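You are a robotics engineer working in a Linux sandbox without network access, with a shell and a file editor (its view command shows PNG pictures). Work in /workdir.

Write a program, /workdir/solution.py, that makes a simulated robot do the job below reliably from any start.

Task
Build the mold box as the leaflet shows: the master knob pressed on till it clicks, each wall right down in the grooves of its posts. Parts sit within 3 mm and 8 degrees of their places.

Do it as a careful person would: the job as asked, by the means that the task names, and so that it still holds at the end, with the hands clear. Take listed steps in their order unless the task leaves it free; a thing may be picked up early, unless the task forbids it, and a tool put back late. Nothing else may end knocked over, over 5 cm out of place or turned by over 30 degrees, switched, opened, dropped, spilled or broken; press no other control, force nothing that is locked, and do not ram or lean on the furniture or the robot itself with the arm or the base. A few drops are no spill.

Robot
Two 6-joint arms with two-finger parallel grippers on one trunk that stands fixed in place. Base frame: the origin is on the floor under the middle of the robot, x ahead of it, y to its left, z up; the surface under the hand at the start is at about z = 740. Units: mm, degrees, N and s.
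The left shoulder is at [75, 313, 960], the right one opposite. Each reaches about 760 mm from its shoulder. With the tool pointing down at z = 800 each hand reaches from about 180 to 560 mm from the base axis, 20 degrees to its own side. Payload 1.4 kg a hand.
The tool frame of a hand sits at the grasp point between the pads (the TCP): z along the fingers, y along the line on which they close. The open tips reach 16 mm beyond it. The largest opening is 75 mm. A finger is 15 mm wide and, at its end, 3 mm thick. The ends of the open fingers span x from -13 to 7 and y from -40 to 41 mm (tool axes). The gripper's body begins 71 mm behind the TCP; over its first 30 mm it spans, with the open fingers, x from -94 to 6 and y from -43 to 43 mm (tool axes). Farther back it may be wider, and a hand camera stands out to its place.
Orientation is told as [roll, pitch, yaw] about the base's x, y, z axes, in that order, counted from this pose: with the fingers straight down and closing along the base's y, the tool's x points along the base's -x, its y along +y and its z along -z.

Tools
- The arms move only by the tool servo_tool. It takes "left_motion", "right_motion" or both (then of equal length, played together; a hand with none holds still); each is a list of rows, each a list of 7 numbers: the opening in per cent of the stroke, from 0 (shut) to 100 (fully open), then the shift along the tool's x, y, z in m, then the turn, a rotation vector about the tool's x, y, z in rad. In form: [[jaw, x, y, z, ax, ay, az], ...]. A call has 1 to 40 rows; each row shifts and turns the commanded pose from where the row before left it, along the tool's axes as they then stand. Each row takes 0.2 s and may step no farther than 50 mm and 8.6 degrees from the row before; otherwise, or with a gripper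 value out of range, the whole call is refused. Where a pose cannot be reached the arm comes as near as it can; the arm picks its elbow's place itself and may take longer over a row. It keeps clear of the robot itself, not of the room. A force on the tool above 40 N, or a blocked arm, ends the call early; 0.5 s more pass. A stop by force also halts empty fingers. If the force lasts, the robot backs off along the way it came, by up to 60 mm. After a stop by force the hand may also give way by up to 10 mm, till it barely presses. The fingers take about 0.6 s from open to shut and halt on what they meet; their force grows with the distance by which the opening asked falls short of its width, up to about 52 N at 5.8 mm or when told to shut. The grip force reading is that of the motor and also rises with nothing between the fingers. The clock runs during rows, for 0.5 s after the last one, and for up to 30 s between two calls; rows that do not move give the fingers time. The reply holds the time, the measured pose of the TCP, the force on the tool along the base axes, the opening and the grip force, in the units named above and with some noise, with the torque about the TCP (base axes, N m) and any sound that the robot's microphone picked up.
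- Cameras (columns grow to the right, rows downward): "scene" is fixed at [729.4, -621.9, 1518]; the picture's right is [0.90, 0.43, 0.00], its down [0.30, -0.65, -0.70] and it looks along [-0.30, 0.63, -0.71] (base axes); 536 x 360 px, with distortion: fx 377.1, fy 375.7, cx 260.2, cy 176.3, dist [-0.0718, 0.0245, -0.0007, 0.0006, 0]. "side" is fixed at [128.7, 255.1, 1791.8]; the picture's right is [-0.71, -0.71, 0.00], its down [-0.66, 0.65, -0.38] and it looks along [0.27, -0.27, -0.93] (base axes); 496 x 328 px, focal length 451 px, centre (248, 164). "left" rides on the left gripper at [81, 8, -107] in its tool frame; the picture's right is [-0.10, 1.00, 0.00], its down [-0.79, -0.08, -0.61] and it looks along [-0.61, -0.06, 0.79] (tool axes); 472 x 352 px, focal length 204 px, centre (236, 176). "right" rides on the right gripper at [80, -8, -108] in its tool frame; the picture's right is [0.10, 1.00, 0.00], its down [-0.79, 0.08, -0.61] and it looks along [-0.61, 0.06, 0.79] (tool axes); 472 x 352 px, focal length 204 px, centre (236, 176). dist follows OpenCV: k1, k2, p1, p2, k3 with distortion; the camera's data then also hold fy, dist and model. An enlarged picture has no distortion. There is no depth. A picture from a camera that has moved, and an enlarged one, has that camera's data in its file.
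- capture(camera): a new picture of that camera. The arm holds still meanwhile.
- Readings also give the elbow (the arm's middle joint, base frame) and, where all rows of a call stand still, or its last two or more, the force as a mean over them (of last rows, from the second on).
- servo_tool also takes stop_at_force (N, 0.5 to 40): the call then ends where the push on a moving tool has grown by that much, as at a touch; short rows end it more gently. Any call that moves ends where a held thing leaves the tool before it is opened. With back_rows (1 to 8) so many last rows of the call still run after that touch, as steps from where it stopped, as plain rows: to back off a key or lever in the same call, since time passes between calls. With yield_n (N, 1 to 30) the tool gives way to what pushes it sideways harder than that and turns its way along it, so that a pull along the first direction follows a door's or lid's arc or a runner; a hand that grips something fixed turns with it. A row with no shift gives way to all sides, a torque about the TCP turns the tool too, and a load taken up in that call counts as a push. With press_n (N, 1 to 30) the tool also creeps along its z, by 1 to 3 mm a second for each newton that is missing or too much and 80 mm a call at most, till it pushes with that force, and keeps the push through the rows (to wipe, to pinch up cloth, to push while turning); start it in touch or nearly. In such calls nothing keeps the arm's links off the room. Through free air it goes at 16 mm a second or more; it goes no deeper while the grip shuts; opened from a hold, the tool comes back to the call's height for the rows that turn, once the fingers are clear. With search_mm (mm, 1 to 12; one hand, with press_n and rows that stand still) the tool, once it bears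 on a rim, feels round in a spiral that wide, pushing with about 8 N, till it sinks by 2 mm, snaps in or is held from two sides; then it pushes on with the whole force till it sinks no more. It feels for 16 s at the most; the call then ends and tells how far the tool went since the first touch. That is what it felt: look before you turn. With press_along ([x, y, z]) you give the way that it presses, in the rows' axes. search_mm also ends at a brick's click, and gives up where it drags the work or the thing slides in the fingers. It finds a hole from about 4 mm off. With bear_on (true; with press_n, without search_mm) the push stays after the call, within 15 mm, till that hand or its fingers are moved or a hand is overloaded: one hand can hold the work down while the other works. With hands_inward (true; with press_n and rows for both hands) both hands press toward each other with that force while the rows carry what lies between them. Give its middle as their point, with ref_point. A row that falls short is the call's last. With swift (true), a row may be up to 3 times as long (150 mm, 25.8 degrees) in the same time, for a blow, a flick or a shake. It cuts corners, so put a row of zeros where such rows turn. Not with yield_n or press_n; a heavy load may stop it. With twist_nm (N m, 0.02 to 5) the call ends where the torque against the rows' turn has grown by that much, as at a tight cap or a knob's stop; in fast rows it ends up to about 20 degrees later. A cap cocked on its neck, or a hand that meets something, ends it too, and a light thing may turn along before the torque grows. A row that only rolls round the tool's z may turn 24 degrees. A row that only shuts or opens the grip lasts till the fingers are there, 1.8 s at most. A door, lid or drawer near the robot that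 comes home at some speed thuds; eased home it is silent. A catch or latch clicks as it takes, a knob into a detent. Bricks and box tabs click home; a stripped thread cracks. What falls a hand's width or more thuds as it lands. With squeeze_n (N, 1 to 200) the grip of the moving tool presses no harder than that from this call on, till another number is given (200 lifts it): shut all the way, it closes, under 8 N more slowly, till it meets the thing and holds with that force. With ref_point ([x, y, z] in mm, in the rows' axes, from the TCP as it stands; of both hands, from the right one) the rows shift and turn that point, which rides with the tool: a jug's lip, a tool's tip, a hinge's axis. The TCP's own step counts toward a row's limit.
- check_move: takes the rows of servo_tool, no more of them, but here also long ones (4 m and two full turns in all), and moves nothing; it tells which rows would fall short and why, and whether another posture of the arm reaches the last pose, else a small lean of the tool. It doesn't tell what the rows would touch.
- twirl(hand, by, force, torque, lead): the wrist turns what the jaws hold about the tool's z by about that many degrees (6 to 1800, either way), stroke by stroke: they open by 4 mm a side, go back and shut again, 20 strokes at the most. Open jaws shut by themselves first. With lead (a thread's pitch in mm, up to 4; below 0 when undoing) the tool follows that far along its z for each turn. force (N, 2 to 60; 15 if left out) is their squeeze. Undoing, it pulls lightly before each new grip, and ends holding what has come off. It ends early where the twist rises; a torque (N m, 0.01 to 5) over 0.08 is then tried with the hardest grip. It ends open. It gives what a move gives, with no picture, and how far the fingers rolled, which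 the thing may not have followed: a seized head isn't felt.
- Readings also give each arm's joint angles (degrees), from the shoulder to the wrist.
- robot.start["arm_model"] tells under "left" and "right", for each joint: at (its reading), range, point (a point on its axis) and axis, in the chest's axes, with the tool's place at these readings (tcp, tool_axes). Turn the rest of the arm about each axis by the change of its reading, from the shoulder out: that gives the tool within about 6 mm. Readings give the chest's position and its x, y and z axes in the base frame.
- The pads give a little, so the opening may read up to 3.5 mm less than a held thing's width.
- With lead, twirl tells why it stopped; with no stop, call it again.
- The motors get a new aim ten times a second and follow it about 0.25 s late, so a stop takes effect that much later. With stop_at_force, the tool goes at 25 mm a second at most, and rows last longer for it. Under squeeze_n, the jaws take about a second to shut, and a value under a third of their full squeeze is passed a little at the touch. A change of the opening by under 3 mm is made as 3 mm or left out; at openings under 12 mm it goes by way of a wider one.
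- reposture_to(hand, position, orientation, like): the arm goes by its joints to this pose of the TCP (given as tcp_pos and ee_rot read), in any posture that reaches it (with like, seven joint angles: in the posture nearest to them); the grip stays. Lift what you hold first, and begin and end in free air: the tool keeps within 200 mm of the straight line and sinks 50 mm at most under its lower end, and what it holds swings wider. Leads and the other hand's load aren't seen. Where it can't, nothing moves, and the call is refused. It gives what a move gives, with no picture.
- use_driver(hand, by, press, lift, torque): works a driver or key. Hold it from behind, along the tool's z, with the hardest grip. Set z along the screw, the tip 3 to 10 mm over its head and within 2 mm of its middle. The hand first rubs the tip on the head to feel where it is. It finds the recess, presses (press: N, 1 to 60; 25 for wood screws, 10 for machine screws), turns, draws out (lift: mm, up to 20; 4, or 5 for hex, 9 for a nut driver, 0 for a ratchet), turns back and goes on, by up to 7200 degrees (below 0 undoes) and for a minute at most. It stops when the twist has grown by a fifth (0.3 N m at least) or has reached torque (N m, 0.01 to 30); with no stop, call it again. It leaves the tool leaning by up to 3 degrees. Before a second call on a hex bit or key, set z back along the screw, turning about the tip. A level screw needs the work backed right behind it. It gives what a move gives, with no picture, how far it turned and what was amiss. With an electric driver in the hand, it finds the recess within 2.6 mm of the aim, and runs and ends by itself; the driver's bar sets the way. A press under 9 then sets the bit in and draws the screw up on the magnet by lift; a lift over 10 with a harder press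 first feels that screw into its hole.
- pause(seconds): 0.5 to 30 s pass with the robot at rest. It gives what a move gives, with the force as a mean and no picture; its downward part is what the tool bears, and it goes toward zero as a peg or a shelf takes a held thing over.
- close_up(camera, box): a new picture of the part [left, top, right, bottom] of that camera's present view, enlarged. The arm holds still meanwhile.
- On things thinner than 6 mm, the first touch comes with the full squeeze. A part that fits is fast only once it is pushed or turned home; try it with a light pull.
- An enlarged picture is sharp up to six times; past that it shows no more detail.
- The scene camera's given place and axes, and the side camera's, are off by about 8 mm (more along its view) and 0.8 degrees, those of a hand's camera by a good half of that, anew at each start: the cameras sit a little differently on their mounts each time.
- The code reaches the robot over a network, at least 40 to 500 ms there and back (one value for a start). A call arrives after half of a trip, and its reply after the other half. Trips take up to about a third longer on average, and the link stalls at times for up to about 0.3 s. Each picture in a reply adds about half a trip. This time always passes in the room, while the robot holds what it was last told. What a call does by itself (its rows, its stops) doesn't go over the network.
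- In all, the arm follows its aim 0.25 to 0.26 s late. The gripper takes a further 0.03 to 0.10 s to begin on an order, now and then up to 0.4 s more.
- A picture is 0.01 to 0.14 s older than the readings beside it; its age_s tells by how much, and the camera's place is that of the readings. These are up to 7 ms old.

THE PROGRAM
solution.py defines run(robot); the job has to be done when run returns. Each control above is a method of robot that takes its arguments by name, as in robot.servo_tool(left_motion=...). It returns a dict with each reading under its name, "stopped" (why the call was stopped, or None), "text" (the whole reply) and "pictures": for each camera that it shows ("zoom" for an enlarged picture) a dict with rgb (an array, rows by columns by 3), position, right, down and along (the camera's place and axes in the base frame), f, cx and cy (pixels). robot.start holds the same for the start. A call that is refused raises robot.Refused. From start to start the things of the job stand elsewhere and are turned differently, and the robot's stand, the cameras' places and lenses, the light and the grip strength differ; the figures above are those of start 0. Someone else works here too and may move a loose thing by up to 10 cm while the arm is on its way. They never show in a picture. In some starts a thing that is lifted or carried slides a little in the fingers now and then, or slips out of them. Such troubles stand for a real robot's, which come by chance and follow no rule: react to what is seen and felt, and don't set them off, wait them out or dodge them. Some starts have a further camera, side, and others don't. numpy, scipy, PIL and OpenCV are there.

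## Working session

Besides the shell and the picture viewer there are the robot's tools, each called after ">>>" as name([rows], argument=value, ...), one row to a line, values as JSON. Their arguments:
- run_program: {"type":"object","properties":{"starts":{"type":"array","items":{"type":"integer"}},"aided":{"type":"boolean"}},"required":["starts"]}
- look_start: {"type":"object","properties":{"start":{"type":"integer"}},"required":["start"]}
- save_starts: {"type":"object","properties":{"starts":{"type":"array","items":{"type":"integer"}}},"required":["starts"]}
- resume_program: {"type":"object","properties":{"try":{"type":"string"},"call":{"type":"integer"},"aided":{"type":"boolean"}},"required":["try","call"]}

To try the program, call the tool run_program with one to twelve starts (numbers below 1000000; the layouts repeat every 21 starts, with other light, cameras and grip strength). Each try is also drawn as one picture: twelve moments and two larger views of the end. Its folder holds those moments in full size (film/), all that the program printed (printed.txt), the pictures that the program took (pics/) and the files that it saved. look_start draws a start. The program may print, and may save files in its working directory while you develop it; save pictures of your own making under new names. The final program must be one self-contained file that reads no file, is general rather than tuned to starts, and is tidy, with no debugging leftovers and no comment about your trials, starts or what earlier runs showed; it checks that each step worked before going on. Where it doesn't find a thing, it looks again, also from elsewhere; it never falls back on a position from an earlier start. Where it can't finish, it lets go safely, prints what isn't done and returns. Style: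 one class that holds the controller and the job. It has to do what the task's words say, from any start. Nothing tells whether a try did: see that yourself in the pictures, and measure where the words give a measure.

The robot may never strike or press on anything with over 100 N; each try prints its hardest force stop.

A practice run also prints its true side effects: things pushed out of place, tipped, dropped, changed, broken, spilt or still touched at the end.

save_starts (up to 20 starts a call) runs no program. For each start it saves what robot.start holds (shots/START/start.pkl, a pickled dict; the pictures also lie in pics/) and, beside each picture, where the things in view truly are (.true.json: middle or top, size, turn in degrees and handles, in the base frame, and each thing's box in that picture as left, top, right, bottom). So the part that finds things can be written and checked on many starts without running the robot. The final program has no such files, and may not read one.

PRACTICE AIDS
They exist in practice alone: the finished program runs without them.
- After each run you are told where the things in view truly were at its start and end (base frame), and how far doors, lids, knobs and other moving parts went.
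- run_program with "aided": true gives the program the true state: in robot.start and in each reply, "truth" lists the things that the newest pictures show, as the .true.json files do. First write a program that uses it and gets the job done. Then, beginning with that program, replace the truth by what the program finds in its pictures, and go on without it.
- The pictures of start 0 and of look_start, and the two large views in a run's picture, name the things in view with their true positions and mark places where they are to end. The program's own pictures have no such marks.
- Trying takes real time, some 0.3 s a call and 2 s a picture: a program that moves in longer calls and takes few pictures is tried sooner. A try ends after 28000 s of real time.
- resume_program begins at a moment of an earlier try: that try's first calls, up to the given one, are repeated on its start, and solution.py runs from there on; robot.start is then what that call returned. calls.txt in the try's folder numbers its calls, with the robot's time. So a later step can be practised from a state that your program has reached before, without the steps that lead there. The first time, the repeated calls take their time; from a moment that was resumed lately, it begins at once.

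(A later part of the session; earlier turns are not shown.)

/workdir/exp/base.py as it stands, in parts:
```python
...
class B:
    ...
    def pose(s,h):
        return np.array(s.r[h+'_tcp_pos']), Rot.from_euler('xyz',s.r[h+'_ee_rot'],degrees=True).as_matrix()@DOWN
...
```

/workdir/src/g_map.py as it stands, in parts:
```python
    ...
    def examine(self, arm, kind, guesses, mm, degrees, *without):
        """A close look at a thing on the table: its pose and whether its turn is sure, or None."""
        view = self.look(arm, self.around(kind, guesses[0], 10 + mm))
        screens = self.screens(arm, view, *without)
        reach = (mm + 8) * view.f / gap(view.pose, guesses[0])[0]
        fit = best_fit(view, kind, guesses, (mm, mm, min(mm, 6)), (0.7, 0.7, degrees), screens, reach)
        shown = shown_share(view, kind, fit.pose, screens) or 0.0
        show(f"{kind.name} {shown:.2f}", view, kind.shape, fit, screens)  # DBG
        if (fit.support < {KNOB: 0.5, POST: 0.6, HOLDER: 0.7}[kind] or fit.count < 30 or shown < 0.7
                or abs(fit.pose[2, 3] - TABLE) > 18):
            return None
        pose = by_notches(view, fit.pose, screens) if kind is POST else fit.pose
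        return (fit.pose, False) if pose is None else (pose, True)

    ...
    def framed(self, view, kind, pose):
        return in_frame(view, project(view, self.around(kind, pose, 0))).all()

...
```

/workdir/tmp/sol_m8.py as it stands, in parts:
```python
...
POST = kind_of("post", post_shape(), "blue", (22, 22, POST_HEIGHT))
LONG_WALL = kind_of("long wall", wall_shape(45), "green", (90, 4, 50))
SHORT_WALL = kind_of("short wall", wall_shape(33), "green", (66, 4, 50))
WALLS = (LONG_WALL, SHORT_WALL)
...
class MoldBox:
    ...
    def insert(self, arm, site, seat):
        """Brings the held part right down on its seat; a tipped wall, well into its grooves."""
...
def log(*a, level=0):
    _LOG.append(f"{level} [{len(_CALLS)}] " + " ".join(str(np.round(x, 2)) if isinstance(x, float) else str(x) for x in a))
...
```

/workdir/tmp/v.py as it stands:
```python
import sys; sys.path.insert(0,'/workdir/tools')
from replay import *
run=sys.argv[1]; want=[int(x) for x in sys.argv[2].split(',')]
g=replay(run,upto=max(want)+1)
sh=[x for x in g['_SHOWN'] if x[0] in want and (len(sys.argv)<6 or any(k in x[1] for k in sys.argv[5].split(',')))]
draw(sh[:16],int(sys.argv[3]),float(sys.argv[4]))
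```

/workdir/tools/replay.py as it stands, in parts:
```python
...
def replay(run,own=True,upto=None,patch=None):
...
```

```bash
cd /workdir; cat runs/035_start120/log.txt | grep -v "^\[[0-9]*\] \(send\|come\|rise\|site\|plate\)" | cut -c1-200 | sed -n 1,100p; cat tools/sm.sh; cat exp/x7.py
```

```text
0 [0] checkpoint 293
0 [0] goal long wall [476.99  58.56 751.8 ] 0.0 0.18
1 [1] send left 9 [ 1.13 -0.97  3.63] [-4.1, 1.9, -0.2] None
0 [1] watch 14 0.73
1 [2] send right 20 [ 0.85 -2.27  1.01] [0.7, -0.4, 0.8] None
2 [3] fit site 0.87 698
1 [3] site right [-1.36  0.42  0.35  0.23  0.22  0.03] 0.87 698
2 [4] fit site 0.84 539
1 [4] site left [-1.15 -2.18  0.36 -0.49  0.09 -0.2 ] 0.84 539
2 [4] fit both 0.8 252
2 [4] fit both 0.8 252
0 [4] both [ 0.07 -0.18  0.38 -0.15 -0.15 -0.26] [-0.18 -0.15 -0.26] 0.8 252 2
0 [4] over [-0.28  2.04 77.82  0.34  0.11  0.56]
1 [5] send left 7 [-0.52 -0.74  2.8 ] [-1.6, 0.6, -0.2] None
1 [5] come [-0.81  2.03 -1.8   0.17  0.21  0.24] [ 0.2   0.25  0.55 -0.5   0.27  0.3 ]
1 [6] send left 7 [-0.41 -2.24  4.02] [-1.1, 1.1, 1.1] None
1 [6] come [-0.28 -0.54  0.44 -0.02  0.02  0.12] [ 0.11  0.29  0.26 -0.37  0.23  0.25]
2 [7] fit site 0.82 749
1 [7] site right [-1.47  0.26  0.44  0.37  0.27  0.11] 0.82 749
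2 [8] fit site 0.88 579
1 [8] site left [-0.23 -0.51  0.85 -0.48  0.09  0.02] 0.88 579
2 [8] fit both 0.83 249
2 [8] fit both 0.83 249
0 [8] both [ 0.2   0.06 -0.31 -0.06 -0.08  0.03] [-0.12 -0.21 -0.23] 0.83 249 2
0 [8] over [ 2.21 -1.26 55.15  0.04 -0.1  -0.12]
1 [9] send left 7 [ 0.69 -0.62  4.78] [-0.4, -0.2, 0.1] None
1 [9] come [ 0.78  1.29  0.96  0.   -0.12  0.02] [ 0.13  0.3   0.28 -0.37  0.23  0.18]
1 [10] send left 4 [ 0.49 -1.02  5.55] [-3.6, 1.4, 0.7] None
0 [10] bear [ 0.  0. 46.] [0 0 0] [-0.54  0.19 47.41] [-3.6, 1.4, 0.7]
1 [11] send left 12 [ 3.8  -3.75  5.87] [-3.4, 1.2, 0.4] None
0 [11] bear [ 0.  0. 49.] [ 0.  -0.  -2.5] [-1.4  -1.36 41.76] [-3.4, 1.2, 0.4]
2 [12] fit site 0.79 710
1 [12] site right [-2.5  -0.71  1.47  0.41  0.16  0.07] 0.79 710
2 [13] fit site 0.74 592
1 [13] site left [-0.86 -0.72  0.8  -0.49 -0.08  0.06] 0.74 592
2 [13] fit both 0.84 220
2 [13] fit both 0.84 220
0 [13] both [-0.02  0.13  0.13 -0.2  -0.04  0.16] [ 0.   -0.41 -0.07] 0.84 220 2
0 [13] over [-1.56 -0.48 41.81 -0.25  0.25  0.11]
1 [15] send left 4 [ 0.1  -0.35  2.57] [-1.2, 0.0, 0.5] None
0 [15] SETBACK test drop
0 [15] LOST long wall [472.09  73.14 827.77] 0.0
1 [16] send left 2 [-0.   -1.34  2.89] [-0.9, -0.1, 0.3] None
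1 [17] send left 3 [-0.4  -1.14  1.39] [1.6, -1.8, 0.2] None
1 [18] send left 6 [-0.37 -0.17 -5.18] [-1.6, 0.8, -2.4] None
1 [18] rise [ 1.    0.45 50.69  0.03 -0.15 -0.03]
0 [18] checkpoint 311
2 [19] fit site 0.84 818
1 [19] site right [-0.96 -0.37  0.68  0.36  0.2   0.06] 0.84 818
2 [20] fit site 0.85 696
1 [20] site left [-0.15 -1.11  1.16 -0.5  -0.02 -0.02] 0.85 696
2 [20] fit left 0.79 231
2 [20] fit left 0.79 231
0 [20] stands long wall [ 0.33  0.48  0.22 -0.08 -0.07 -0.  ] 0.79 231 2 True
0 [20] checkpoint 313
0 [20] plan short wall 0.02 left 8
1 [21] send right 20 [ 2.12 -1.39 -0.53] [-1.3, 1.7, -0.6] None
1 [22] send left 10 [1.07 0.39 5.16] [0.2, -0.4, 0.7] None
2 [23] fit holder 0.89 251
0 [23] part short wall 10 [-0.95  0.45  0.43  0.    0.   -0.03]
1 [25] send left 7 [ 1.03 -2.14  2.7 ] [1.0, -0.6, 1.4] None
1 [25] come [-0.97  0.43 -2.55  0.04 -0.18  0.25] [ 0.2   0.45  0.47 -0.5   0.27  0.3 ]
1 [26] send left 7 [ 2.16 -1.44  3.73] [1.0, -0.8, 1.2] None
1 [26] come [ 0.29  0.96 -0.03 -0.03  0.15  0.1 ] [ 0.2   0.52 -0.04  0.11  0.21  0.15]
2 [27] fit holder 0.9 336
0 [27] part short wall 3 [ 0.42 -0.29  0.25  0.    0.    0.08]
1 [28] send left 3 [ 1.76 -1.34  2.53] [1.1, -0.1, 0.5] None
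0 [28] grip 3.1 58.0 [-0.51  1.36 -1.45]
1 [29] send left 6 [-1.88 -0.1  -4.68] [-0.9, -0.8, -1.7] None
1 [29] rise [ 0.35  0.59 50.6   0.02 -0.01 -0.17]
0 [29] checkpoint 322
0 [29] goal short wall [516.12 111.21 751.8 ] 0.0 0.01
1 [30] send left 10 [-0.23  1.39 -3.27] [-0.6, 0.4, -0.3] None
1 [32] send left 4 [ 0.37  1.09 -2.27] [2.2, -1.0, -0.4] None
0 [32] SETBACK test drop
0 [32] LOST short wall [400.18  61.2  857.58] 0.0
1 [33] send left 2 [-0.84  0.23 -3.7 ] [5.6, -2.9, -1.0] None
1 [34] send left 3 [-0.44 -0.37 -3.1 ] [2.9, -2.0, -0.9] None
1 [35] send left 6 [-1.19  0.58 -4.28] [1.2, -0.6, -1.9] None
1 [35] rise [-0.16  0.56 51.17 -0.13 -0.26 -0.09]
0 [35] checkpoint 328
1 [36] send left 17 [-0.56 -1.19 -1.93] [1.6, -1.6, 1.1] None
1 [38] send left 7 [0.7  1.47 3.98] [0.5, -0.7, 0.7] None
1 [40] send left 17 [-0.29  0.79  1.54] [1.4, 1.0, 1.1] None
1 [41] send right 18 [-0.28 -1.98 -3.02] [0.8, 0.4, 0.3] None
1 [43] send right 7 [ 0.9  -2.54  1.84] [-6.4, -2.7, -3.5] None
2 [45] fit in holder 0 0.08 77
2 [45] fit in holder 0 0.07 60
2 [45] fit in holder 0 0.07 68
2 [45] fit in holder 0 0.72 53
2 [45] fit in holder 180 0.3 63
2 [45] fit in holder 180 0.09 55
2 [45] fit in holder 180 0.01 72
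2 [45] fit in holder 180 0.06 63
0 [45] holder ways [(11, [0.08, 0.07, 0.07, 0.72]), (0, [0.3, 0.09, 0.01, 0.06])]
1 [46] send right 17 [ 1.06 -0.87  0.86] [2.4, -1.3, 0.9] None
1 [47] send left 22 [1.5  0.52 5.08] [1.4, 0.0, 0.8] None
1 [49] send left 9 [-0.71 -1.26 -2.03] [-2.1, -0.1, -1.2] None
2 [51] fit in holder 0 0.34 120
2 [51] fit in holder 0 0.04 80
#!/bin/bash
# sm.sh RUN starts... : setbacks etc.
r=$1; shift
for s in "$@"; do echo "== $s"; grep -E "SETBACK|LOST|REFUSED|gone|blocked|Error|holder ways|found holder|remark" runs/${r}_start$s/log.txt | grep -v "heard: snap" | cut -c3-${W:-150} | head -${N:-14}; done
# test: the first wall is let go when it has entered; the next part is let go in flight
_sd=MoldBox.slide_down; _tr=MoldBox.travel; _N=[0]
def _drop(self,arm):
    self.robot.servo_tool(**{arm.name+"_motion":[[60,0,0,0,0,0,0]]*3})
    self.send(arm,[arm.aim]*4)
    raise Setback("test drop")
def sd(self,arm,seat):
    if _N[0]==0 and arm.held: _N[0]=1; _drop(self,arm)
    return _sd(self,arm,seat)
def tr(self,arm,goal):
    if _N[0]==1 and arm.held:
        _N[0]=2; _tr(self,arm,pose_of((400,60,860),self.tool(arm)[:3,:3])); _drop(self,arm)
    return _tr(self,arm,goal)
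MoldBox.slide_down=sd; MoldBox.travel=tr
```

```bash
cd /workdir; grep "^0 " runs/035_start120/log.txt | cut -c3-170 | sed -n 28,140p
```

```text
[54] holder ways [(14, [0.27, 0.27, 0.07, 0.75]), (0, [0.26, 0.03, 0.22, 0.3])]
[59] holder ways [(10, [0.37, 0.04, 0.09, 0.75]), (0, [0.29, 0.04, 0.03, 0.39])]
[62] holder ways [(11, [0.27, 0.27, 0.06, 0.69]), (0, [0.28, 0.03, 0.2, 0.3])]
[67] holder ways [(6, [0.33, 0.04, 0.09, 0.66]), (12, [0.31, 0.04, 0.03, 0.64])]
[70] holder ways [(0, [0.26, 0.03, 0.21, 0.3]), (10, [0.27, 0.27, 0.06, 0.67])]
[75] holder ways [(6, [0.33, 0.04, 0.09, 0.66]), (0, [0.28, 0.02, 0.03, 0.38])]
[78] holder ways [(9, [0.27, 0.27, 0.05, 0.66]), (0, [0.22, 0.03, 0.2, 0.3])]
[83] holder ways [(1, [0.02, 0.02, 0.07, 0.55]), (0, [0.09, 0.06, 0.06, 0.03])]
[94] holder ways [(6, [0.35, 0.04, 0.1, 0.65]), (3, [0.23, 0.02, 0.03, 0.53])]
[97] holder ways [(10, [0.27, 0.27, 0.04, 0.67]), (0, [0.26, 0.03, 0.2, 0.3])]
[102] holder ways [(11, [0.34, 0.04, 0.1, 0.76]), (2, [0.35, 0.0, 0.02, 0.52])]
[105] holder ways [(12, [0.27, 0.27, 0.05, 0.71]), (0, [0.29, 0.04, 0.22, 0.3])]
[110] holder ways [(8, [0.33, 0.04, 0.1, 0.71]), (0, [0.28, 0.04, 0.02, 0.43])]
[113] holder ways [(10, [0.28, 0.27, 0.06, 0.67]), (0, [0.28, 0.01, 0.21, 0.3])]
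[118] holder ways [(9, [0.33, 0.04, 0.07, 0.72]), (9, [0.31, 0.04, 0.03, 0.6])]
[121] holder ways [(11, [0.27, 0.27, 0.04, 0.69]), (0, [0.26, 0.01, 0.21, 0.3])]
[131] holder ways [(0, [0.06, 0.06, 0.14, 0.0]), (0, [0.0, 0.19, 0.03, 0.05])]
[138] found holder [491.56 228.08 740.64] 97.44 0.88
[139] holder ways [(8, [0.31, 0.04, 0.03, 0.59]), (5, [0.34, 0.04, 0.1, 0.62])]
[142] holder ways [(0, [0.28, 0.03, 0.19, 0.3]), (10, [0.26, 0.27, 0.07, 0.67])]
[147] holder ways [(7, [0.33, 0.04, 0.09, 0.68]), (17, [0.28, 0.02, 0.04, 0.69])]
[150] holder ways [(0, [0.28, 0.03, 0.2, 0.3]), (10, [0.26, 0.27, 0.04, 0.67])]
[155] holder ways [(8, [0.35, 0.04, 0.09, 0.68]), (14, [0.35, 0.02, 0.03, 0.66])]
[158] holder ways [(0, [0.25, 0.03, 0.2, 0.3]), (11, [0.26, 0.27, 0.04, 0.69])]
[163] holder ways [(9, [0.4, 0.04, 0.1, 0.72]), (12, [0.28, 0.04, 0.03, 0.63])]
[166] holder ways [(0, [0.25, 0.04, 0.2, 0.3]), (10, [0.26, 0.27, 0.04, 0.67])]
[166] plan short wall 0.13 left 9
[168] part short wall 10 [-0.34 -1.76 -0.77  0.    0.    0.07]
[172] part short wall 3 [ 0.18 -0.69  0.19  0.    0.   -0.08]
[174] grip 3.1 57.9 [-0.27  0.69  0.82]
[175] checkpoint 468
[175] goal short wall [517.85   7.23 751.8 ] 0.0 0.07
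[176] watch 6 0.8
[179] both [ 0.77 -0.4  -0.93 -0.05  0.33 -0.06] [-0.4  -0.05 -0.06] 0.87 250 2
[179] over [ 0.42  0.9  77.85 -0.53 -0.04 -0.07]
[183] both [-0.36 -0.05  0.04  0.03 -0.31 -0.04] [-0.45 -0.01 -0.09] 0.82 245 2
[183] over [-1.37 -1.42 55.   -0.07 -0.16 -0.37]
[187] both [ 0.11  0.07  0.05 -0.08  0.23  0.06] [-0.38 -0.09 -0.03] 0.81 246 2
[187] over [-0.31 -1.4  56.13 -0.26  0.02  0.09]
[189] bear [ 0.  0. 46.] [0 0 0] [ 1.33  0.13 48.05] [0.8, 0.1, 0.7]
[190] bear [ 0.  0. 49.] [-0.  -0.  -2.5] [-2.41  0.39 41.38] [2.1, -1.0, 1.0]
[192] both [-0.24  0.14  0.25 -0.08 -0.32 -0.57] [-0.24 -0.17 -0.6 ] 0.81 221 2
[192] over [-1.54  0.8  41.16  0.38  1.23  0.94]
[193] bear [ 0.    0.   29.16] [0 0 0] [ 0.39  0.38 28.93] [7.7, -5.9, -0.8]
[194] bear [ 0.    0.   16.93] [0 0 0] [ 0.19 -0.29 18.18] [-3.0, 2.1, 0.2]
[195] bear [0.   0.   6.18] [0 0 0] [ 0.73 -0.66  8.78] [1.0, -0.8, 0.6]
[196] bear [-0. -0. -1.] [0 0 0] [ 0.36 -0.33  1.33] [0.9, -1.1, -0.2]
[197] bear [0.   0.   1.33] [ 0. -0. -0.] [-0.1  -0.37  0.95] [1.1, -0.4, 0.4]
[199] both [ 0.24 -0.   -0.59  0.01 -0.07  0.34] [-0.24 -0.16 -0.26] 0.85 98 2
[199] over [ 0.32  0.41  1.04 -0.72 -0.91  0.03]
[202] checkpoint 495
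[204] stands short wall [-0.22  0.17  0.53 -0.32 -0.27 -0.3 ] 0.86 194 2 True
[204] checkpoint 497
[215] holder ways [(0, [0.05, 0.08, 0.09, 0.08]), (0, [0.02, 0.05, 0.03, 0.11])]
[222] found holder [490.99 227.92 740.52] 97.59 0.88
[223] holder ways [(15, [0.04, 0.02, 0.03, 0.67]), (0, [0.33, 0.04, 0.09, 0.16])]
[223] plan short wall 2.02 left 116
[225] part short wall 10 [ 0.12 -4.35  1.06  0.    0.   -0.1 ]
[229] part short wall 3 [ 1.    1.   -0.63  0.    0.    0.38]
[231] grip 0.0 43.7 [-0.31  0.54 -1.21]
[231] SETBACK the short wall was missed
[231] LOST short wall [426.38 216.4  781.22] 0.0
[235] checkpoint 528
[245] holder ways [(0, [0.03, 0.07, 0.04, 0.06]), (0, [0.04, 0.1, 0.07, 0.08])]
[252] found holder [491.29 227.77 740.72] 97.59 0.88
[253] holder ways [(8, [0.04, 0.02, 0.02, 0.59]), (0, [0.38, 0.04, 0.1, 0.16])]
[253] plan short wall 2.68 left 121
[255] part short wall 10 [ 0.47 -1.61  1.25  0.    0.    0.  ]
[259] part short wall 3 [ 1.16 -3.88 -0.62  0.    0.    0.66]
[261] grip 0.0 44.9 [-0.87  0.68 -1.84]
[261] SETBACK the short wall was missed
[261] LOST short wall [426.64 214.24 780.8 ] 0.0
[265] checkpoint 558
[275] holder ways [(0, [0.03, 0.11, 0.04, 0.06]), (0, [0.05, 0.1, 0.07, 0.04])]
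[282] found holder [490.59 227.97 740.62] 97.61 0.89
[283] holder ways [(1, [0.04, 0.02, 0.03, 0.51]), (0, [0.34, 0.04, 0.07, 0.2])]
[283] plan short wall 3.56 left 6
[285] part short wall 10 [-0.6  -1.37 -0.36  0.    0.   -0.36]
[289] part short wall 3 [1.4  1.35 0.25 0.   0.   0.32]
[291] grip 0.0 44.3 [ 0.46  0.31 -0.49]
[291] SETBACK the short wall was missed
[291] LOST short wall [426.43 219.52 781.41] 0.0
[295] checkpoint 588
[305] holder ways [(0, [0.03, 0.07, 0.03, 0.06]), (0, [0.05, 0.08, 0.06, 0.08])]
[312] found holder [491.07 228.02 740.55] 97.54 0.88
[313] holder ways [(14, [0.02, 0.02, 0.03, 0.66]), (0, [0.33, 0.04, 0.09, 0.18])]
[313] plan short wall 4.02 left 116
[315] part short wall 10 [ 0.07 -4.7   0.7   0.    0.   -0.15]
[319] part short wall 3 [ 0.78  1.19 -0.03  0.    0.    0.43]
[321] grip 0.0 44.4 [-0.13  0.37 -0.28]
[321] SETBACK the short wall was missed
[321] LOST short wall [426.36 216.21 782.38] 0.0
[325] checkpoint 618
[335] holder ways [(0, [0.05, 0.09, 0.04, 0.06]), (0, [0.04, 0.08, 0.06, 0.06])]
[342] found holder [490.87 227.99 740.58] 97.54 0.88
[343] holder ways [(0, [0.02, 0.04, 0.03, 0.45]), (0, [0.38, 0.04, 0.09, 0.16])]
[346] found holder [491.   224.86 740.24] 97.35 0.87
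[347] holder ways [(0, [0.39, 0.03, 0.21, 0.3]), (0, [0.27, 0.27, 0.05, 0.41])]
[353] found holder [490.75 228.02 740.46] 97.57 0.88
[354] holder ways [(9, [0.09, 0.04, 0.03, 0.6]), (0, [0.34, 0.04, 0.09, 0.16])]
[354] plan short wall 4.68 left 121
[356] part short wall 10 [ 0.86 -1.62  1.29  0.    0.    0.07]
[360] part short wall 3 [ 1.22 -4.16 -0.65  0.    0.    0.71]
[362] grip 0.0 44.4 [ 0.1   1.   -0.37]
[362] SETBACK the short wall was missed
[362] LOST short wall [427.49 214.53 782.27] 0.0
[366] checkpoint 659
[376] holder ways [(0, [0.0, 0.05, 0.01, 0.08]), (0, [0.04, 0.08, 0.06, 0.08])]
[383] found holder [491.22 227.95 740.52] 97.64 0.88
[384] holder ways [(12, [0.04, 0.02, 0.02, 0.64]), (0, [0.35, 0.04, 0.09, 0.13])]
[384] plan short wall 5.57 left 6
[386] part short wall 10 [-1.32 -1.23 -0.19  0.    0.   -0.33]
[390] part short wall 3 [ 1.45  1.57 -0.18  0.    0.    0.15]
```

```bash
cd /workdir; ls runs/035_start120 | head -30; ls runs/035_start120 | wc -l; cat tools/v.py; cat tools/devtail.py; cat tools/build.py; cat tools/ed.py
```

```text
calls.pkl
calls.txt
film
film.png
log.txt
marks.pkl
pics
printed.txt
solution.py
store.pkl
10
import sys; sys.path.insert(0,'/workdir/tools')
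from replay import *
out=[]
for a in sys.argv[3:]:
    run,calls,*flt=a.split(':'); want=[int(x) for x in calls.split(',')]
    g=replay(run,upto=max(want)+1)
    out+=[(f'{run[9:]}/{x[0]}',)+x[1:] for x in g['_SHOWN'] if x[0] in want and (not flt or x[1].startswith(flt[0]))]
draw(out[:20],int(sys.argv[1]),float(sys.argv[2]))


import pickle as _pickle, traceback as _traceback, time as _time
np.set_printoptions(precision=2, suppress=True, linewidth=220)
STORE = {}; _LOG = []; _CALLS = []; _SHOWN = []; REPLAY = False
def log(*a, level=0):
    _LOG.append(f"{level} [{len(_CALLS)}] " + " ".join(str(np.round(x, 2)) if isinstance(x, float) else str(x) for x in a))
def show(name, view, shape, fit, screens=NOTHING):
    log("fit", name, round(float(fit.support), 2), fit.count, level=2)
    if REPLAY: _SHOWN.append((len(_CALLS), name, view, shape, fit, screens))
class _Recorder:
    def __init__(s, robot):
        s._r = robot; s.start = robot.start; s.Refused = robot.Refused
    def __getattr__(s, name):
        def call(**kw):
            try: r = getattr(s._r, name)(**kw)
            except s.Refused as e:
                _CALLS.append((name, kw, str(e))); raise
            _CALLS.append((name, kw, r)); return r
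        return call
_real_run = run
def run(robot):
    t0 = _time.process_time()
    try: _real_run(_Recorder(robot))
    except Exception:
        log(_traceback.format_exc()); print("EXC", _traceback.format_exc()[-160:])
    log("cpu", _time.process_time() - t0)
    if not REPLAY:
        _pickle.dump((dict(robot.start), _CALLS), open("calls.pkl", "wb"))
        _pickle.dump({k: (tuple(tuple(x) if isinstance(x, View) else x for x in v) if isinstance(v, tuple) else v) for k, v in STORE.items()}, open("store.pkl", "wb"))
        open("log.txt", "w").write("\n".join(_LOG) + "\n")

def remarks(reply):
    return [l for l in reply["text"].splitlines() if not l.startswith(("left_", "right_", "time", "chest", "left joints", "right joints", "stops so far"))]

MARKS = {}; RESUME = globals().get("RESUME")
_KINDS = {k.name: k for k in globals().values() if isinstance(k, Kind)}
def _pack(x, things):
    if isinstance(x, Kind): return ("@kind", x.name)
    if isinstance(x, Thing):
        if not any(x is t for t in things): things.append(x)
        return ("@thing", [x is t for t in things].index(True))
    if isinstance(x, View): return ("@view", x.tones.shape, x.pose, x.f, x.centre)
    if isinstance(x, SimpleNamespace): return ("@ns", _pack(vars(x), things))
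    if isinstance(x, dict): return ("@dict", [(_pack(k, things), _pack(v, things)) for k, v in x.items()])
    if isinstance(x, (list, tuple, set)): return ("@" + type(x).__name__, [_pack(v, things) for v in x])
    return x
def _unpack(x, things):
    if not isinstance(x, tuple): return x
    if x[0] == "@kind": return _KINDS[x[1]]
    if x[0] == "@thing": return things[x[1]]
    if x[0] == "@view": return View(np.zeros(x[1], np.float32), *x[2:])
    if x[0] == "@Site":
        kind, poses, _ = (_unpack(v, things) for v in x[1])
        return [s for step in STEPS for s in step if s.kind is kind and np.allclose(s.poses[0], poses[0])][0]
    if x[0] == "@ns": return SimpleNamespace(**_unpack(x[1], things))
    if x[0] == "@dict": return {_unpack(k, things): _unpack(v, things) for k, v in x[1]}
    return {"@list": list, "@tuple": tuple, "@set": set}[x[0]](_unpack(v, things) for v in x[1])
def checkpoint(job):
    things = []; state = _pack({k: v for k, v in vars(job).items() if k not in ("robot", "reply")}, things)
    bodies = []
    while len(bodies) < len(things): bodies.append(_pack(vars(things[len(bodies)]), things))
    at = len(_CALLS) + (RESUME[0] if RESUME else 0)
    MARKS[at] = _pickle.dumps((state, bodies, {k: v for k, v in job.reply.items() if k != "pictures"})); log("checkpoint", at)
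    if not REPLAY: _pickle.dump(MARKS, open("marks.pkl", "wb"))
def restore(job, robot, blob):
    state, bodies, reply = _pickle.loads(blob)
    things = [Thing.__new__(Thing) for _ in bodies]
    for t, b in zip(things, bodies): vars(t).update(_unpack(b, things))
    vars(job).update(_unpack(state, things)); job.robot, job.reply = robot, reply
if RESUME:
    import base64 as _b64, zlib as _zlib
    MoldBox.__init__ = lambda self, robot: restore(self, robot, _zlib.decompress(_b64.b64decode(RESUME[1])))
import sys,glob
final='final' in sys.argv
extra=[a for a in sys.argv[1:] if a.endswith('.py')]
t=''.join(open(n).read() for n in sorted(glob.glob('/workdir/src/[a-z]_*.py')))
if final: t=''.join(l for l in t.splitlines(True) if not l.rstrip().endswith('# DBG'))
else:
    for a in sys.argv[1:]:
        if a.startswith('resume='):
            import pickle,base64,zlib
            run,call=a[7:].split(':'); d=sorted(glob.glob(f'/workdir/runs/{run}*'))[-1]
            t+=f"\nRESUME = ({call}, {base64.b64encode(zlib.compress(pickle.load(open(d+'/marks.pkl','rb'))[int(call)]))!r})\n"
    t+=''.join('\n'+open(e).read() for e in extra)+open('/workdir/tools/devtail.py').read()
open('/workdir/solution.py','w').write(t); compile(t,'solution.py','exec'); print(len(t.splitlines()),'lines')
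def sub(f,a,b):
    f='/workdir/src/'+f if '/' not in f else f
    s=open(f).read(); assert s.count(a)==1,(f,a[:60],s.count(a)); open(f,'w').write(s.replace(a,b))
def cut(f,a,b,new):
    """replace from a up to (not including) b (or the end)"""
    f='/workdir/src/'+f if '/' not in f else f
    s=open(f).read(); assert s.count(a)==1,(f,a,s.count(a)); i=s.index(a); j=len(s) if b is None else s.index(b,i+1); open(f,'w').write(s[:i]+new+s[j:])
```

```bash
cd /workdir; cat tools/replay.py; nproc; python3 tools/v.py 4 0.6 035_start120:223,67,45:"in holder 0"
```

```text
"""replay(run, own=True, upto=None): runs that run's solution (or the current one) on its recorded replies."""
import sys; sys.path.insert(0,'/workdir/tools')
from dev import *
class End(BaseException): pass
class Fake:
    class Refused(Exception): pass
    def __init__(s,start,calls,upto): s.start=start; s.calls=calls[:upto]; s.i=0
    def __getattr__(s,name):
        def call(**kw):
            if s.i>=len(s.calls) or s.calls[s.i][0]!=name: raise End(s.i)
            r=s.calls[s.i][2]; s.i+=1
            if isinstance(r,str): raise s.Refused(r)
            return r
        return call
def rundir(run): return sorted(glob.glob(f'/workdir/runs/*{run}') or glob.glob(f'/workdir/runs/{run}_*'))[-1]
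def replay(run,own=True,upto=None,patch=None):
    d=rundir(run); start,calls=pickle.load(open(d+'/calls.pkl','rb'))
    g={}; f=d+'/solution.py' if own else '/workdir/solution.py'; exec(compile(open(f).read(),f,'exec'),g); g['REPLAY']=True
    init=g['MoldBox'].__init__
    def keep(self,robot): g['job']=self; init(self,robot)
    g['MoldBox'].__init__=keep
    if patch: patch(g)
    try: g['run'](Fake(start,calls,upto))
    except End as e: print('replay ended at call',e,'of',len(calls))
    return g
def draw(shown,cols=4,s=1.0,plain=False):
    sheet([cv2.resize(rgb_of(v),None,fx=s,fy=s,interpolation=cv2.INTER_CUBIC) if plain else overlay(v,placed(sh,f.pose),scr,s=s) for i,n,v,sh,f,scr in shown],cols,labels=[f'{i} {n} {f.support:.2f} {f.count}' for i,n,v,sh,f,scr in shown])
if __name__=='__main__':
    # replay.py RUN FIRST LAST [name filter] [cols] [scale]
    a=sys.argv; g=replay(a[1],upto=int(a[3])+1)
    sh=[x for x in g['_SHOWN'] if int(a[2])<=x[0]<=int(a[3]) and (len(a)<5 or any(k in x[1] for k in a[4].split(',')))]
    print(len(sh),'fits'); draw(sh[-16:],int(a[5]) if len(a)>5 else 4,float(a[6]) if len(a)>6 else 1.0)
2
replay ended at call 224 of 707
```

View /workdir/tmp/a.png

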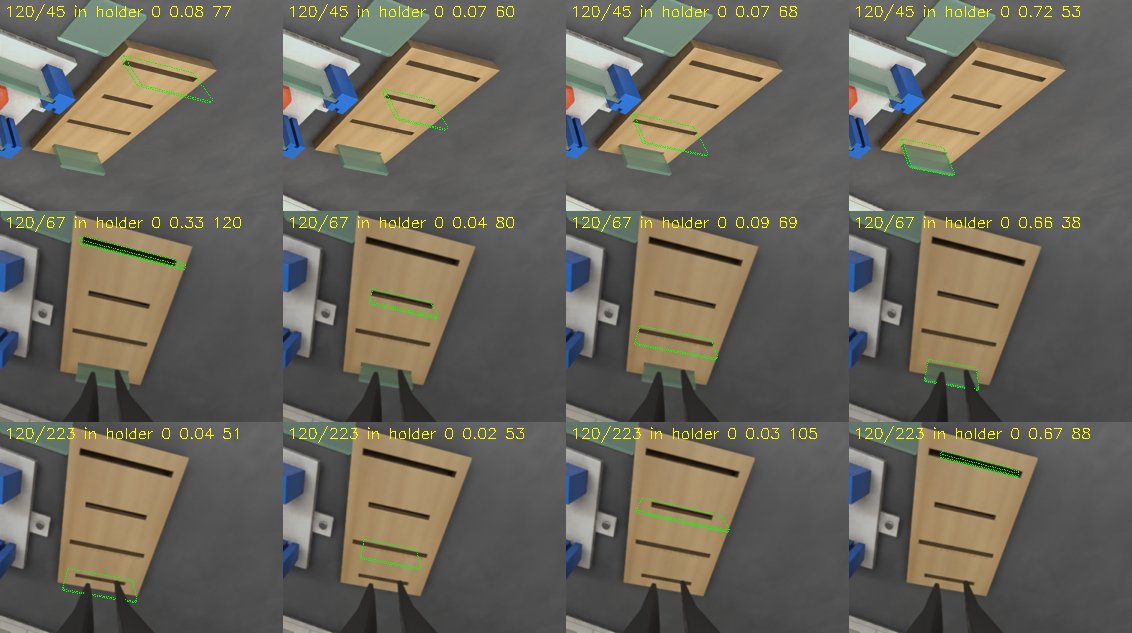

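```bash
cd /workdir; cat > exp/m20.py <<'E'
import sys; sys.path.insert(0,'/workdir/tools')
from replay import *
import re
def one(d):
    calls=[int(m) for m in re.findall(r'\[(\d+)\] holder ways',open(d+'/log.txt').read())]
    if not calls: return
    g=replay(d.split('/')[-1],upto=min(max(calls),260)+1)
    sh=[x for x in g['_SHOWN'] if x[1].startswith('in holder')]
    for c in sorted({x[0] for x in sh}):
        row=[]
        for i,n,v,shape,f,scr in [x for x in sh if x[0]==c]:
            kind=g['LONG_WALL'] if shape is g['LONG_WALL'].shape else g['SHORT_WALL']
            pts=g['apply'](f.pose,[(x*kind.high[0],0,z) for x in (-.7,-.35,0,.35,.7) for z in (25,35,45)])
            px=g['project'](v,pts); ok=g['in_frame'](v,px)&~g['hidden'](pts,v.pose[:3,3],scr.solids)
            s=g['shown_share'](v,kind,f.pose,scr)
            row.append(f"{f.support:.2f}/{-1 if s is None else s:.2f}/{g['sample'](g['tint_of'](v,'green'),px)[ok].mean() if ok.any() else -1:.2f}")
        print(d[-12:],c,' '.join(row[:4]),'|',' '.join(row[4:]),flush=True)
for d in sys.argv[1:]: one(d)
E
(python3 exp/m20.py runs/033_* > tmp/o1.txt 2>&1 &  python3 exp/m20.py runs/035_* runs/034_* > tmp/o2.txt 2>&1; wait); grep -v "replay ended" tmp/o1.txt tmp/o2.txt -h | grep -v wear
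```

```text
033_start110 60 0.51/0.62/0.94 0.64/0.20/0.32 0.51/0.23/0.43 0.62/0.07/0.30 | 0.98/0.10/0.35 0.95/0.11/0.26 0.81/0.21/0.34 0.55/0.61/0.94
033_start111 66 0.35/0.76/0.97 0.38/0.77/0.98 0.30/0.39/0.58 0.81/0.18/0.34 | 0.88/0.18/0.33 0.58/0.39/0.62 0.58/0.76/0.96 0.56/0.81/1.00
033_start112 70 0.61/0.52/0.71 0.78/0.15/0.31 0.64/0.05/0.30 0.73/0.17/0.53 | 1.00/0.17/0.51 0.98/0.06/0.27 0.86/0.15/0.30 0.72/0.64/0.90
033_start113 69 0.59/0.26/0.45 0.61/0.17/0.27 0.72/0.10/0.32 0.74/0.21/0.46 | 0.99/0.19/0.45 0.97/0.11/0.30 0.73/0.18/0.32 0.77/0.27/0.49
033_start114 61 0.56/0.30/0.48 0.64/0.11/0.29 0.56/0.21/0.49 0.57/0.08/0.30 | 1.00/0.11/0.35 0.98/0.08/0.29 1.00/0.16/0.34 0.95/0.27/0.42
033_start115 65 0.49/0.62/0.74 0.37/0.19/0.43 0.46/0.11/0.21 0.75/0.80/1.00 | 0.61/0.82/1.00 0.58/0.11/0.23 0.62/0.18/0.42 0.79/0.63/0.87
033_start116 61 0.68/0.47/0.73 0.69/0.62/0.76 0.55/0.30/0.49 0.71/0.12/0.33 | 0.99/0.16/0.37 0.97/0.20/0.34 0.70/0.65/0.81 0.85/0.45/0.70
033_start117 60 0.32/0.91/1.00 0.36/0.80/1.00 0.43/0.87/0.99 0.40/0.82/1.00 | 0.74/0.83/1.00 0.82/0.85/1.00 0.70/0.80/1.00 0.67/0.93/1.00
033_start119 60 0.31/0.39/0.65 0.43/0.12/0.33 0.60/0.32/0.52 0.62/0.29/0.53 | 0.86/0.30/0.56 0.98/0.13/0.33 0.72/0.17/0.40 0.75/0.34/0.55
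033_start126 94 0.32/0.84/0.95 0.36/0.74/0.92 0.34/0.45/0.53 0.70/0.20/0.36 | 0.84/0.20/0.37 0.57/0.43/0.62 0.61/0.71/0.91 0.68/0.84/0.99
033_start127 84 0.29/0.83/0.94 0.37/0.70/0.88 0.32/0.34/0.49 0.80/0.17/0.34 | 0.96/0.17/0.33 0.58/0.33/0.55 0.56/0.69/0.87 0.66/0.83/1.00
033_start130 68 0.62/0.20/0.53 0.64/0.15/0.37 0.57/0.37/0.51 0.66/0.36/0.57 | 0.86/0.34/0.55 0.97/0.21/0.33 0.96/0.15/0.39 0.96/0.15/0.37
035_start120 45 0.08/0.00/0.00 0.07/0.00/0.00 0.07/0.00/0.00 0.72/0.71/0.94 | 0.30/0.71/0.95 0.09/0.00/0.00 0.01/0.00/0.00 0.06/0.00/0.00
035_start120 51 0.34/0.00/0.00 0.04/0.00/0.00 0.09/0.00/0.00 0.63/0.67/0.86 | 0.27/0.66/0.79 0.02/0.00/0.00 0.02/0.00/0.00 0.44/0.00/0.00
035_start120 54 0.27/0.00/0.00 0.27/0.00/0.00 0.07/0.00/0.00 0.75/0.51/0.75 | 0.26/0.44/0.58 0.03/0.00/0.00 0.22/0.00/0.00 0.30/0.00/0.00
035_start120 59 0.37/0.00/0.00 0.04/0.00/0.00 0.09/0.00/0.00 0.75/0.69/0.86 | 0.29/0.65/0.83 0.04/0.00/0.00 0.03/0.00/0.00 0.39/0.00/0.00
035_start120 62 0.27/0.00/0.00 0.27/0.00/0.00 0.06/0.00/0.00 0.69/0.50/0.74 | 0.28/0.44/0.59 0.03/0.00/0.00 0.20/0.00/0.00 0.30/0.00/0.00
035_start120 67 0.33/0.00/0.00 0.04/0.00/0.00 0.09/0.00/0.00 0.66/0.71/0.85 | 0.31/0.64/0.72 0.04/0.00/0.00 0.03/0.00/0.00 0.64/0.00/0.00
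035_start120 70 0.26/0.44/0.59 0.03/0.00/0.00 0.21/0.00/0.00 0.30/0.00/0.00 | 0.27/0.00/0.00 0.27/0.00/0.00 0.06/0.00/0.00 0.67/0.50/0.75
035_start120 75 0.33/0.00/0.00 0.04/0.00/0.00 0.09/0.00/0.00 0.66/0.74/0.85 | 0.28/0.63/0.73 0.02/0.00/0.00 0.03/0.00/0.00 0.38/0.00/0.00
035_start120 78 0.27/0.00/0.00 0.27/0.00/0.00 0.05/0.00/0.00 0.66/0.50/0.73 | 0.22/0.45/0.62 0.03/0.00/0.00 0.20/0.00/0.00 0.30/0.00/0.00
035_start120 83 0.02/0.00/0.00 0.02/0.00/0.00 0.07/0.00/0.00 0.55/-1.00/0.00 | 0.09/-1.00/0.88 0.06/0.00/0.00 0.06/0.00/0.00 0.03/0.00/0.00
035_start120 94 0.35/0.00/0.00 0.04/0.00/0.00 0.10/0.00/0.00 0.65/0.65/0.86 | 0.23/0.67/0.82 0.02/0.00/0.00 0.03/0.00/0.00 0.53/0.00/0.00
035_start120 97 0.27/0.00/0.00 0.27/0.00/0.00 0.04/0.00/0.00 0.67/0.50/0.74 | 0.26/0.45/0.62 0.03/0.00/0.00 0.20/0.00/0.00 0.30/0.00/0.00
035_start120 102 0.34/0.00/0.00 0.04/0.00/0.00 0.10/0.00/0.00 0.76/0.67/0.81 | 0.35/0.71/0.85 0.00/0.00/0.00 0.02/0.00/0.00 0.52/0.00/0.00
035_start120 105 0.27/0.00/0.00 0.27/0.00/0.00 0.05/0.00/0.00 0.71/0.50/0.75 | 0.29/0.45/0.59 0.04/0.00/0.00 0.22/0.00/0.00 0.30/0.00/0.00
035_start120 110 0.33/0.00/0.00 0.04/0.00/0.00 0.10/0.00/0.00 0.71/0.75/0.86 | 0.28/0.63/0.77 0.04/0.00/0.00 0.02/0.00/0.00 0.43/0.00/0.00
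035_start120 113 0.28/0.00/0.00 0.27/0.00/0.00 0.06/0.00/0.00 0.67/0.49/0.74 | 0.28/0.43/0.57 0.01/0.00/0.00 0.21/0.00/0.00 0.30/0.00/0.00
035_start120 118 0.33/0.00/0.00 0.04/0.00/0.00 0.07/0.00/0.00 0.72/0.67/0.86 | 0.31/0.66/0.78 0.04/0.00/0.00 0.03/0.00/0.00 0.60/0.00/0.00
035_start120 121 0.27/0.00/0.00 0.27/0.00/0.00 0.04/0.00/0.00 0.69/0.49/0.74 | 0.26/0.46/0.64 0.01/0.00/0.00 0.21/0.00/0.00 0.30/0.00/0.00
035_start120 131 0.06/0.00/0.00 0.06/0.00/0.00 0.14/-1.00/0.00 0.00/-1.00/-1.00 | 0.00/-1.00/-1.00 0.19/-1.00/0.00 0.03/0.00/0.00 0.05/0.00/0.00
035_start120 139 0.31/0.68/0.83 0.04/0.00/0.00 0.03/0.00/0.00 0.59/0.00/0.00 | 0.34/0.00/0.00 0.04/0.00/0.00 0.10/0.00/0.00 0.62/0.65/0.86
035_start120 142 0.28/0.43/0.57 0.03/0.00/0.00 0.19/0.00/0.00 0.30/0.00/0.00 | 0.26/0.00/0.00 0.27/0.00/0.00 0.07/0.00/0.00 0.67/0.50/0.73
035_start120 147 0.33/0.00/0.00 0.04/0.00/0.00 0.09/0.00/0.00 0.68/0.70/0.86 | 0.28/0.65/0.72 0.02/0.00/0.00 0.04/0.00/0.00 0.69/0.00/0.00
035_start120 150 0.28/0.44/0.62 0.03/0.00/0.00 0.20/0.00/0.00 0.30/0.00/0.00 | 0.26/0.00/0.00 0.27/0.00/0.00 0.04/0.00/0.00 0.67/0.50/0.74
035_start120 155 0.35/0.00/0.00 0.04/0.00/0.00 0.09/0.00/0.00 0.68/0.66/0.79 | 0.35/0.69/0.84 0.02/0.00/0.00 0.03/0.00/0.00 0.66/0.00/0.00
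035_start120 158 0.25/0.44/0.59 0.03/0.00/0.00 0.20/0.00/0.00 0.30/0.00/0.00 | 0.26/0.00/0.00 0.27/0.00/0.00 0.04/0.00/0.00 0.69/0.49/0.74
035_start120 163 0.40/0.00/0.00 0.04/0.00/0.00 0.10/0.00/0.00 0.72/0.66/0.79 | 0.28/0.68/0.84 0.04/0.00/0.00 0.03/0.00/0.00 0.63/0.00/0.00
035_start120 166 0.25/0.44/0.58 0.04/0.00/0.00 0.20/0.00/0.00 0.30/0.00/0.00 | 0.26/0.00/0.00 0.27/0.00/0.00 0.04/0.00/0.00 0.67/0.50/0.74
035_start120 215 0.05/0.00/0.00 0.08/0.00/0.00 0.09/0.00/0.00 0.08/0.00/0.00 | 0.02/0.00/0.00 0.05/0.00/0.00 0.03/0.00/0.00 0.11/0.00/0.00
035_start120 223 0.04/0.00/0.00 0.02/0.00/0.00 0.03/0.00/0.00 0.67/0.00/0.00 | 0.33/0.00/0.00 0.04/0.00/0.00 0.09/0.00/0.00 0.16/0.00/0.00
035_start120 245 0.03/0.00/0.00 0.07/0.00/0.00 0.04/0.00/0.00 0.06/0.00/0.00 | 0.04/0.00/0.00 0.10/0.00/0.00 0.07/0.00/0.00 0.08/0.00/0.00
035_start120 253 0.04/0.00/0.00 0.02/0.00/0.00 0.02/0.00/0.00 0.59/0.00/0.00 | 0.38/0.00/0.00 0.04/0.00/0.00 0.10/0.00/0.00 0.16/0.00/0.00
034_start118 62 0.32/0.85/1.00 0.31/0.82/0.97 0.35/0.63/0.85 0.63/0.44/0.67 | 0.93/0.42/0.68 0.78/0.60/0.80 0.69/0.81/0.96 0.72/0.87/1.00
034_start120 65 0.36/0.76/0.97 0.35/0.63/0.87 0.33/0.27/0.45 0.88/0.17/0.33 | 0.95/0.17/0.33 0.58/0.24/0.50 0.57/0.65/0.87 0.62/0.75/1.00
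034_start121 65 0.02/0.38/0.02 0.33/0.01/0.00 0.02/0.00/0.00 0.00/0.00/0.00 | 0.03/0.00/0.00 0.00/0.00/0.00 0.32/0.01/0.00 0.04/0.38/0.00
034_start121 85 0.24/0.74/0.94 0.36/0.59/0.80 0.40/0.18/0.35 0.89/0.20/0.37 | 0.89/0.20/0.38 0.62/0.16/0.36 0.61/0.60/0.79 0.68/0.81/0.95
034_start122 58 0.31/0.82/0.99 0.32/0.79/0.95 0.29/0.58/0.78 0.66/0.44/0.73 | 0.99/0.46/0.76 0.75/0.58/0.78 0.67/0.78/0.95 0.71/0.83/1.00
034_start123 60 0.32/0.40/0.70 0.44/0.13/0.33 0.55/0.26/0.52 0.65/0.19/0.33 | 0.98/0.20/0.39 0.93/0.15/0.34 0.81/0.16/0.40 0.73/0.36/0.62
034_start124 84 0.33/0.64/0.75 0.38/0.38/0.60 0.52/0.15/0.31 0.84/0.19/0.35 | 0.94/0.19/0.35 0.80/0.15/0.33 0.62/0.36/0.60 0.63/0.66/0.85
034_start125 101 0.32/0.83/0.98 0.40/0.69/0.90 0.38/0.22/0.43 0.89/0.20/0.36 | 0.92/0.20/0.36 0.65/0.25/0.46 0.53/0.70/0.90 0.60/0.83/1.00
034_start128 71 0.59/0.15/0.30 0.70/0.60/0.81 0.66/0.13/0.29 0.73/0.06/0.31 | 0.98/0.07/0.32 0.91/0.11/0.29 0.57/0.68/0.99 0.81/0.14/0.32
034_start129 60 0.27/0.53/0.76 0.33/0.16/0.43 0.57/0.21/0.47 0.67/0.17/0.33 | 0.97/0.22/0.37 0.98/0.09/0.33 0.71/0.24/0.48 0.70/0.50/0.70
034_start139 60 0.31/0.85/0.99 0.31/0.84/0.99 0.30/0.70/0.86 0.39/0.61/0.81 | 0.68/0.60/0.79 0.72/0.72/0.85 0.69/0.83/0.99 0.74/0.86/1.00
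034_start144 64 0.42/0.81/0.97 0.37/0.81/1.00 0.30/0.51/0.68 0.73/0.21/0.35 | 0.82/0.20/0.35 0.57/0.50/0.71 0.56/0.79/0.99 0.64/0.81/1.00
034_start145 85 0.43/0.46/0.65 0.38/0.18/0.43 0.67/0.12/0.29 0.84/0.17/0.34 | 0.95/0.17/0.33 0.98/0.12/0.33 0.63/0.17/0.43 0.72/0.45/0.74
```

```bash
cd /workdir; cat > exp/m20.py <<'E'
import sys; sys.path.insert(0,'/workdir/tools')
from replay import *
import re
def one(d):
    calls=[int(m) for m in re.findall(r'\[(\d+)\] holder ways',open(d+'/log.txt').read())]
    if not calls: return
    g=replay(d.split('/')[-1],upto=min(max(calls),260)+1)
    sh=[x for x in g['_SHOWN'] if x[1].startswith('in holder')]
    out=[]
    for c in sorted({x[0] for x in sh}):
        for i,n,v,shape,f,scr in [x for x in sh if x[0]==c]:
            kind=g['LONG_WALL'] if shape is g['LONG_WALL'].shape else g['SHORT_WALL']
            s=g['shown_share'](v,kind,f.pose,scr,6)
            if f.support>0.5: out.append(-1 if s is None else round(float(s),2))
    print(d[-12:],sorted(out)[:(40 if '035' in d else 3)],flush=True)
for d in sys.argv[1:]: one(d)
E
(python3 exp/m20.py runs/033_* > tmp/o1.txt 2>&1 &  python3 exp/m20.py runs/035_* runs/034_* > tmp/o2.txt 2>&1; wait); grep -v "replay ended" tmp/o1.txt tmp/o2.txt -h | grep -v wear
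```

```text
033_start110 [0.3, 0.35, 0.51]
033_start111 [0.71, 0.72, 0.72]
033_start112 [0.48, 0.48, 0.56]
033_start113 [0.49, 0.49, 0.51]
033_start114 [0.27, 0.27, 0.44]
033_start115 [0.65, 0.86, 0.88]
033_start116 [0.34, 0.48, 0.78]
033_start117 [0.99, 1.0, 1.0]
033_start119 [0.4, 0.59, 0.6]
033_start126 [0.71, 0.72, 0.78]
033_start127 [0.64, 0.64, 0.67]
033_start130 [0.39, 0.57, 0.59]
035_start120 [-1, 0.0, 0.0, 0.0, 0.0, 0.0, 0.0, 0.0, 0.0, 0.0, 0.0, 0.78, 0.78, 0.78, 0.78, 0.78, 0.78, 0.79, 0.79, 0.79, 0.79, 0.79, 0.8, 0.94, 0.94, 0.94, 0.95, 0.95, 0.95, 0.95, 0.95, 0.96, 0.96, 0.96, 0.97, 0.97]
034_start118 [0.72, 0.72, 0.86]
034_start120 [0.64, 0.77, 0.78]
034_start121 [0.65, 0.82, 0.99]
034_start122 [0.67, 0.71, 0.82]
034_start123 [0.46, 0.54, 0.55]
034_start124 [0.55, 0.62, 0.69]
034_start125 [0.63, 0.8, 0.8]
034_start128 [0.34, 0.34, 0.62]
034_start129 [0.47, 0.5, 0.56]
034_start139 [0.87, 0.95, 1.0]
034_start144 [0.67, 0.67, 0.73]
034_start145 [0.53, 0.53, 0.6]
```

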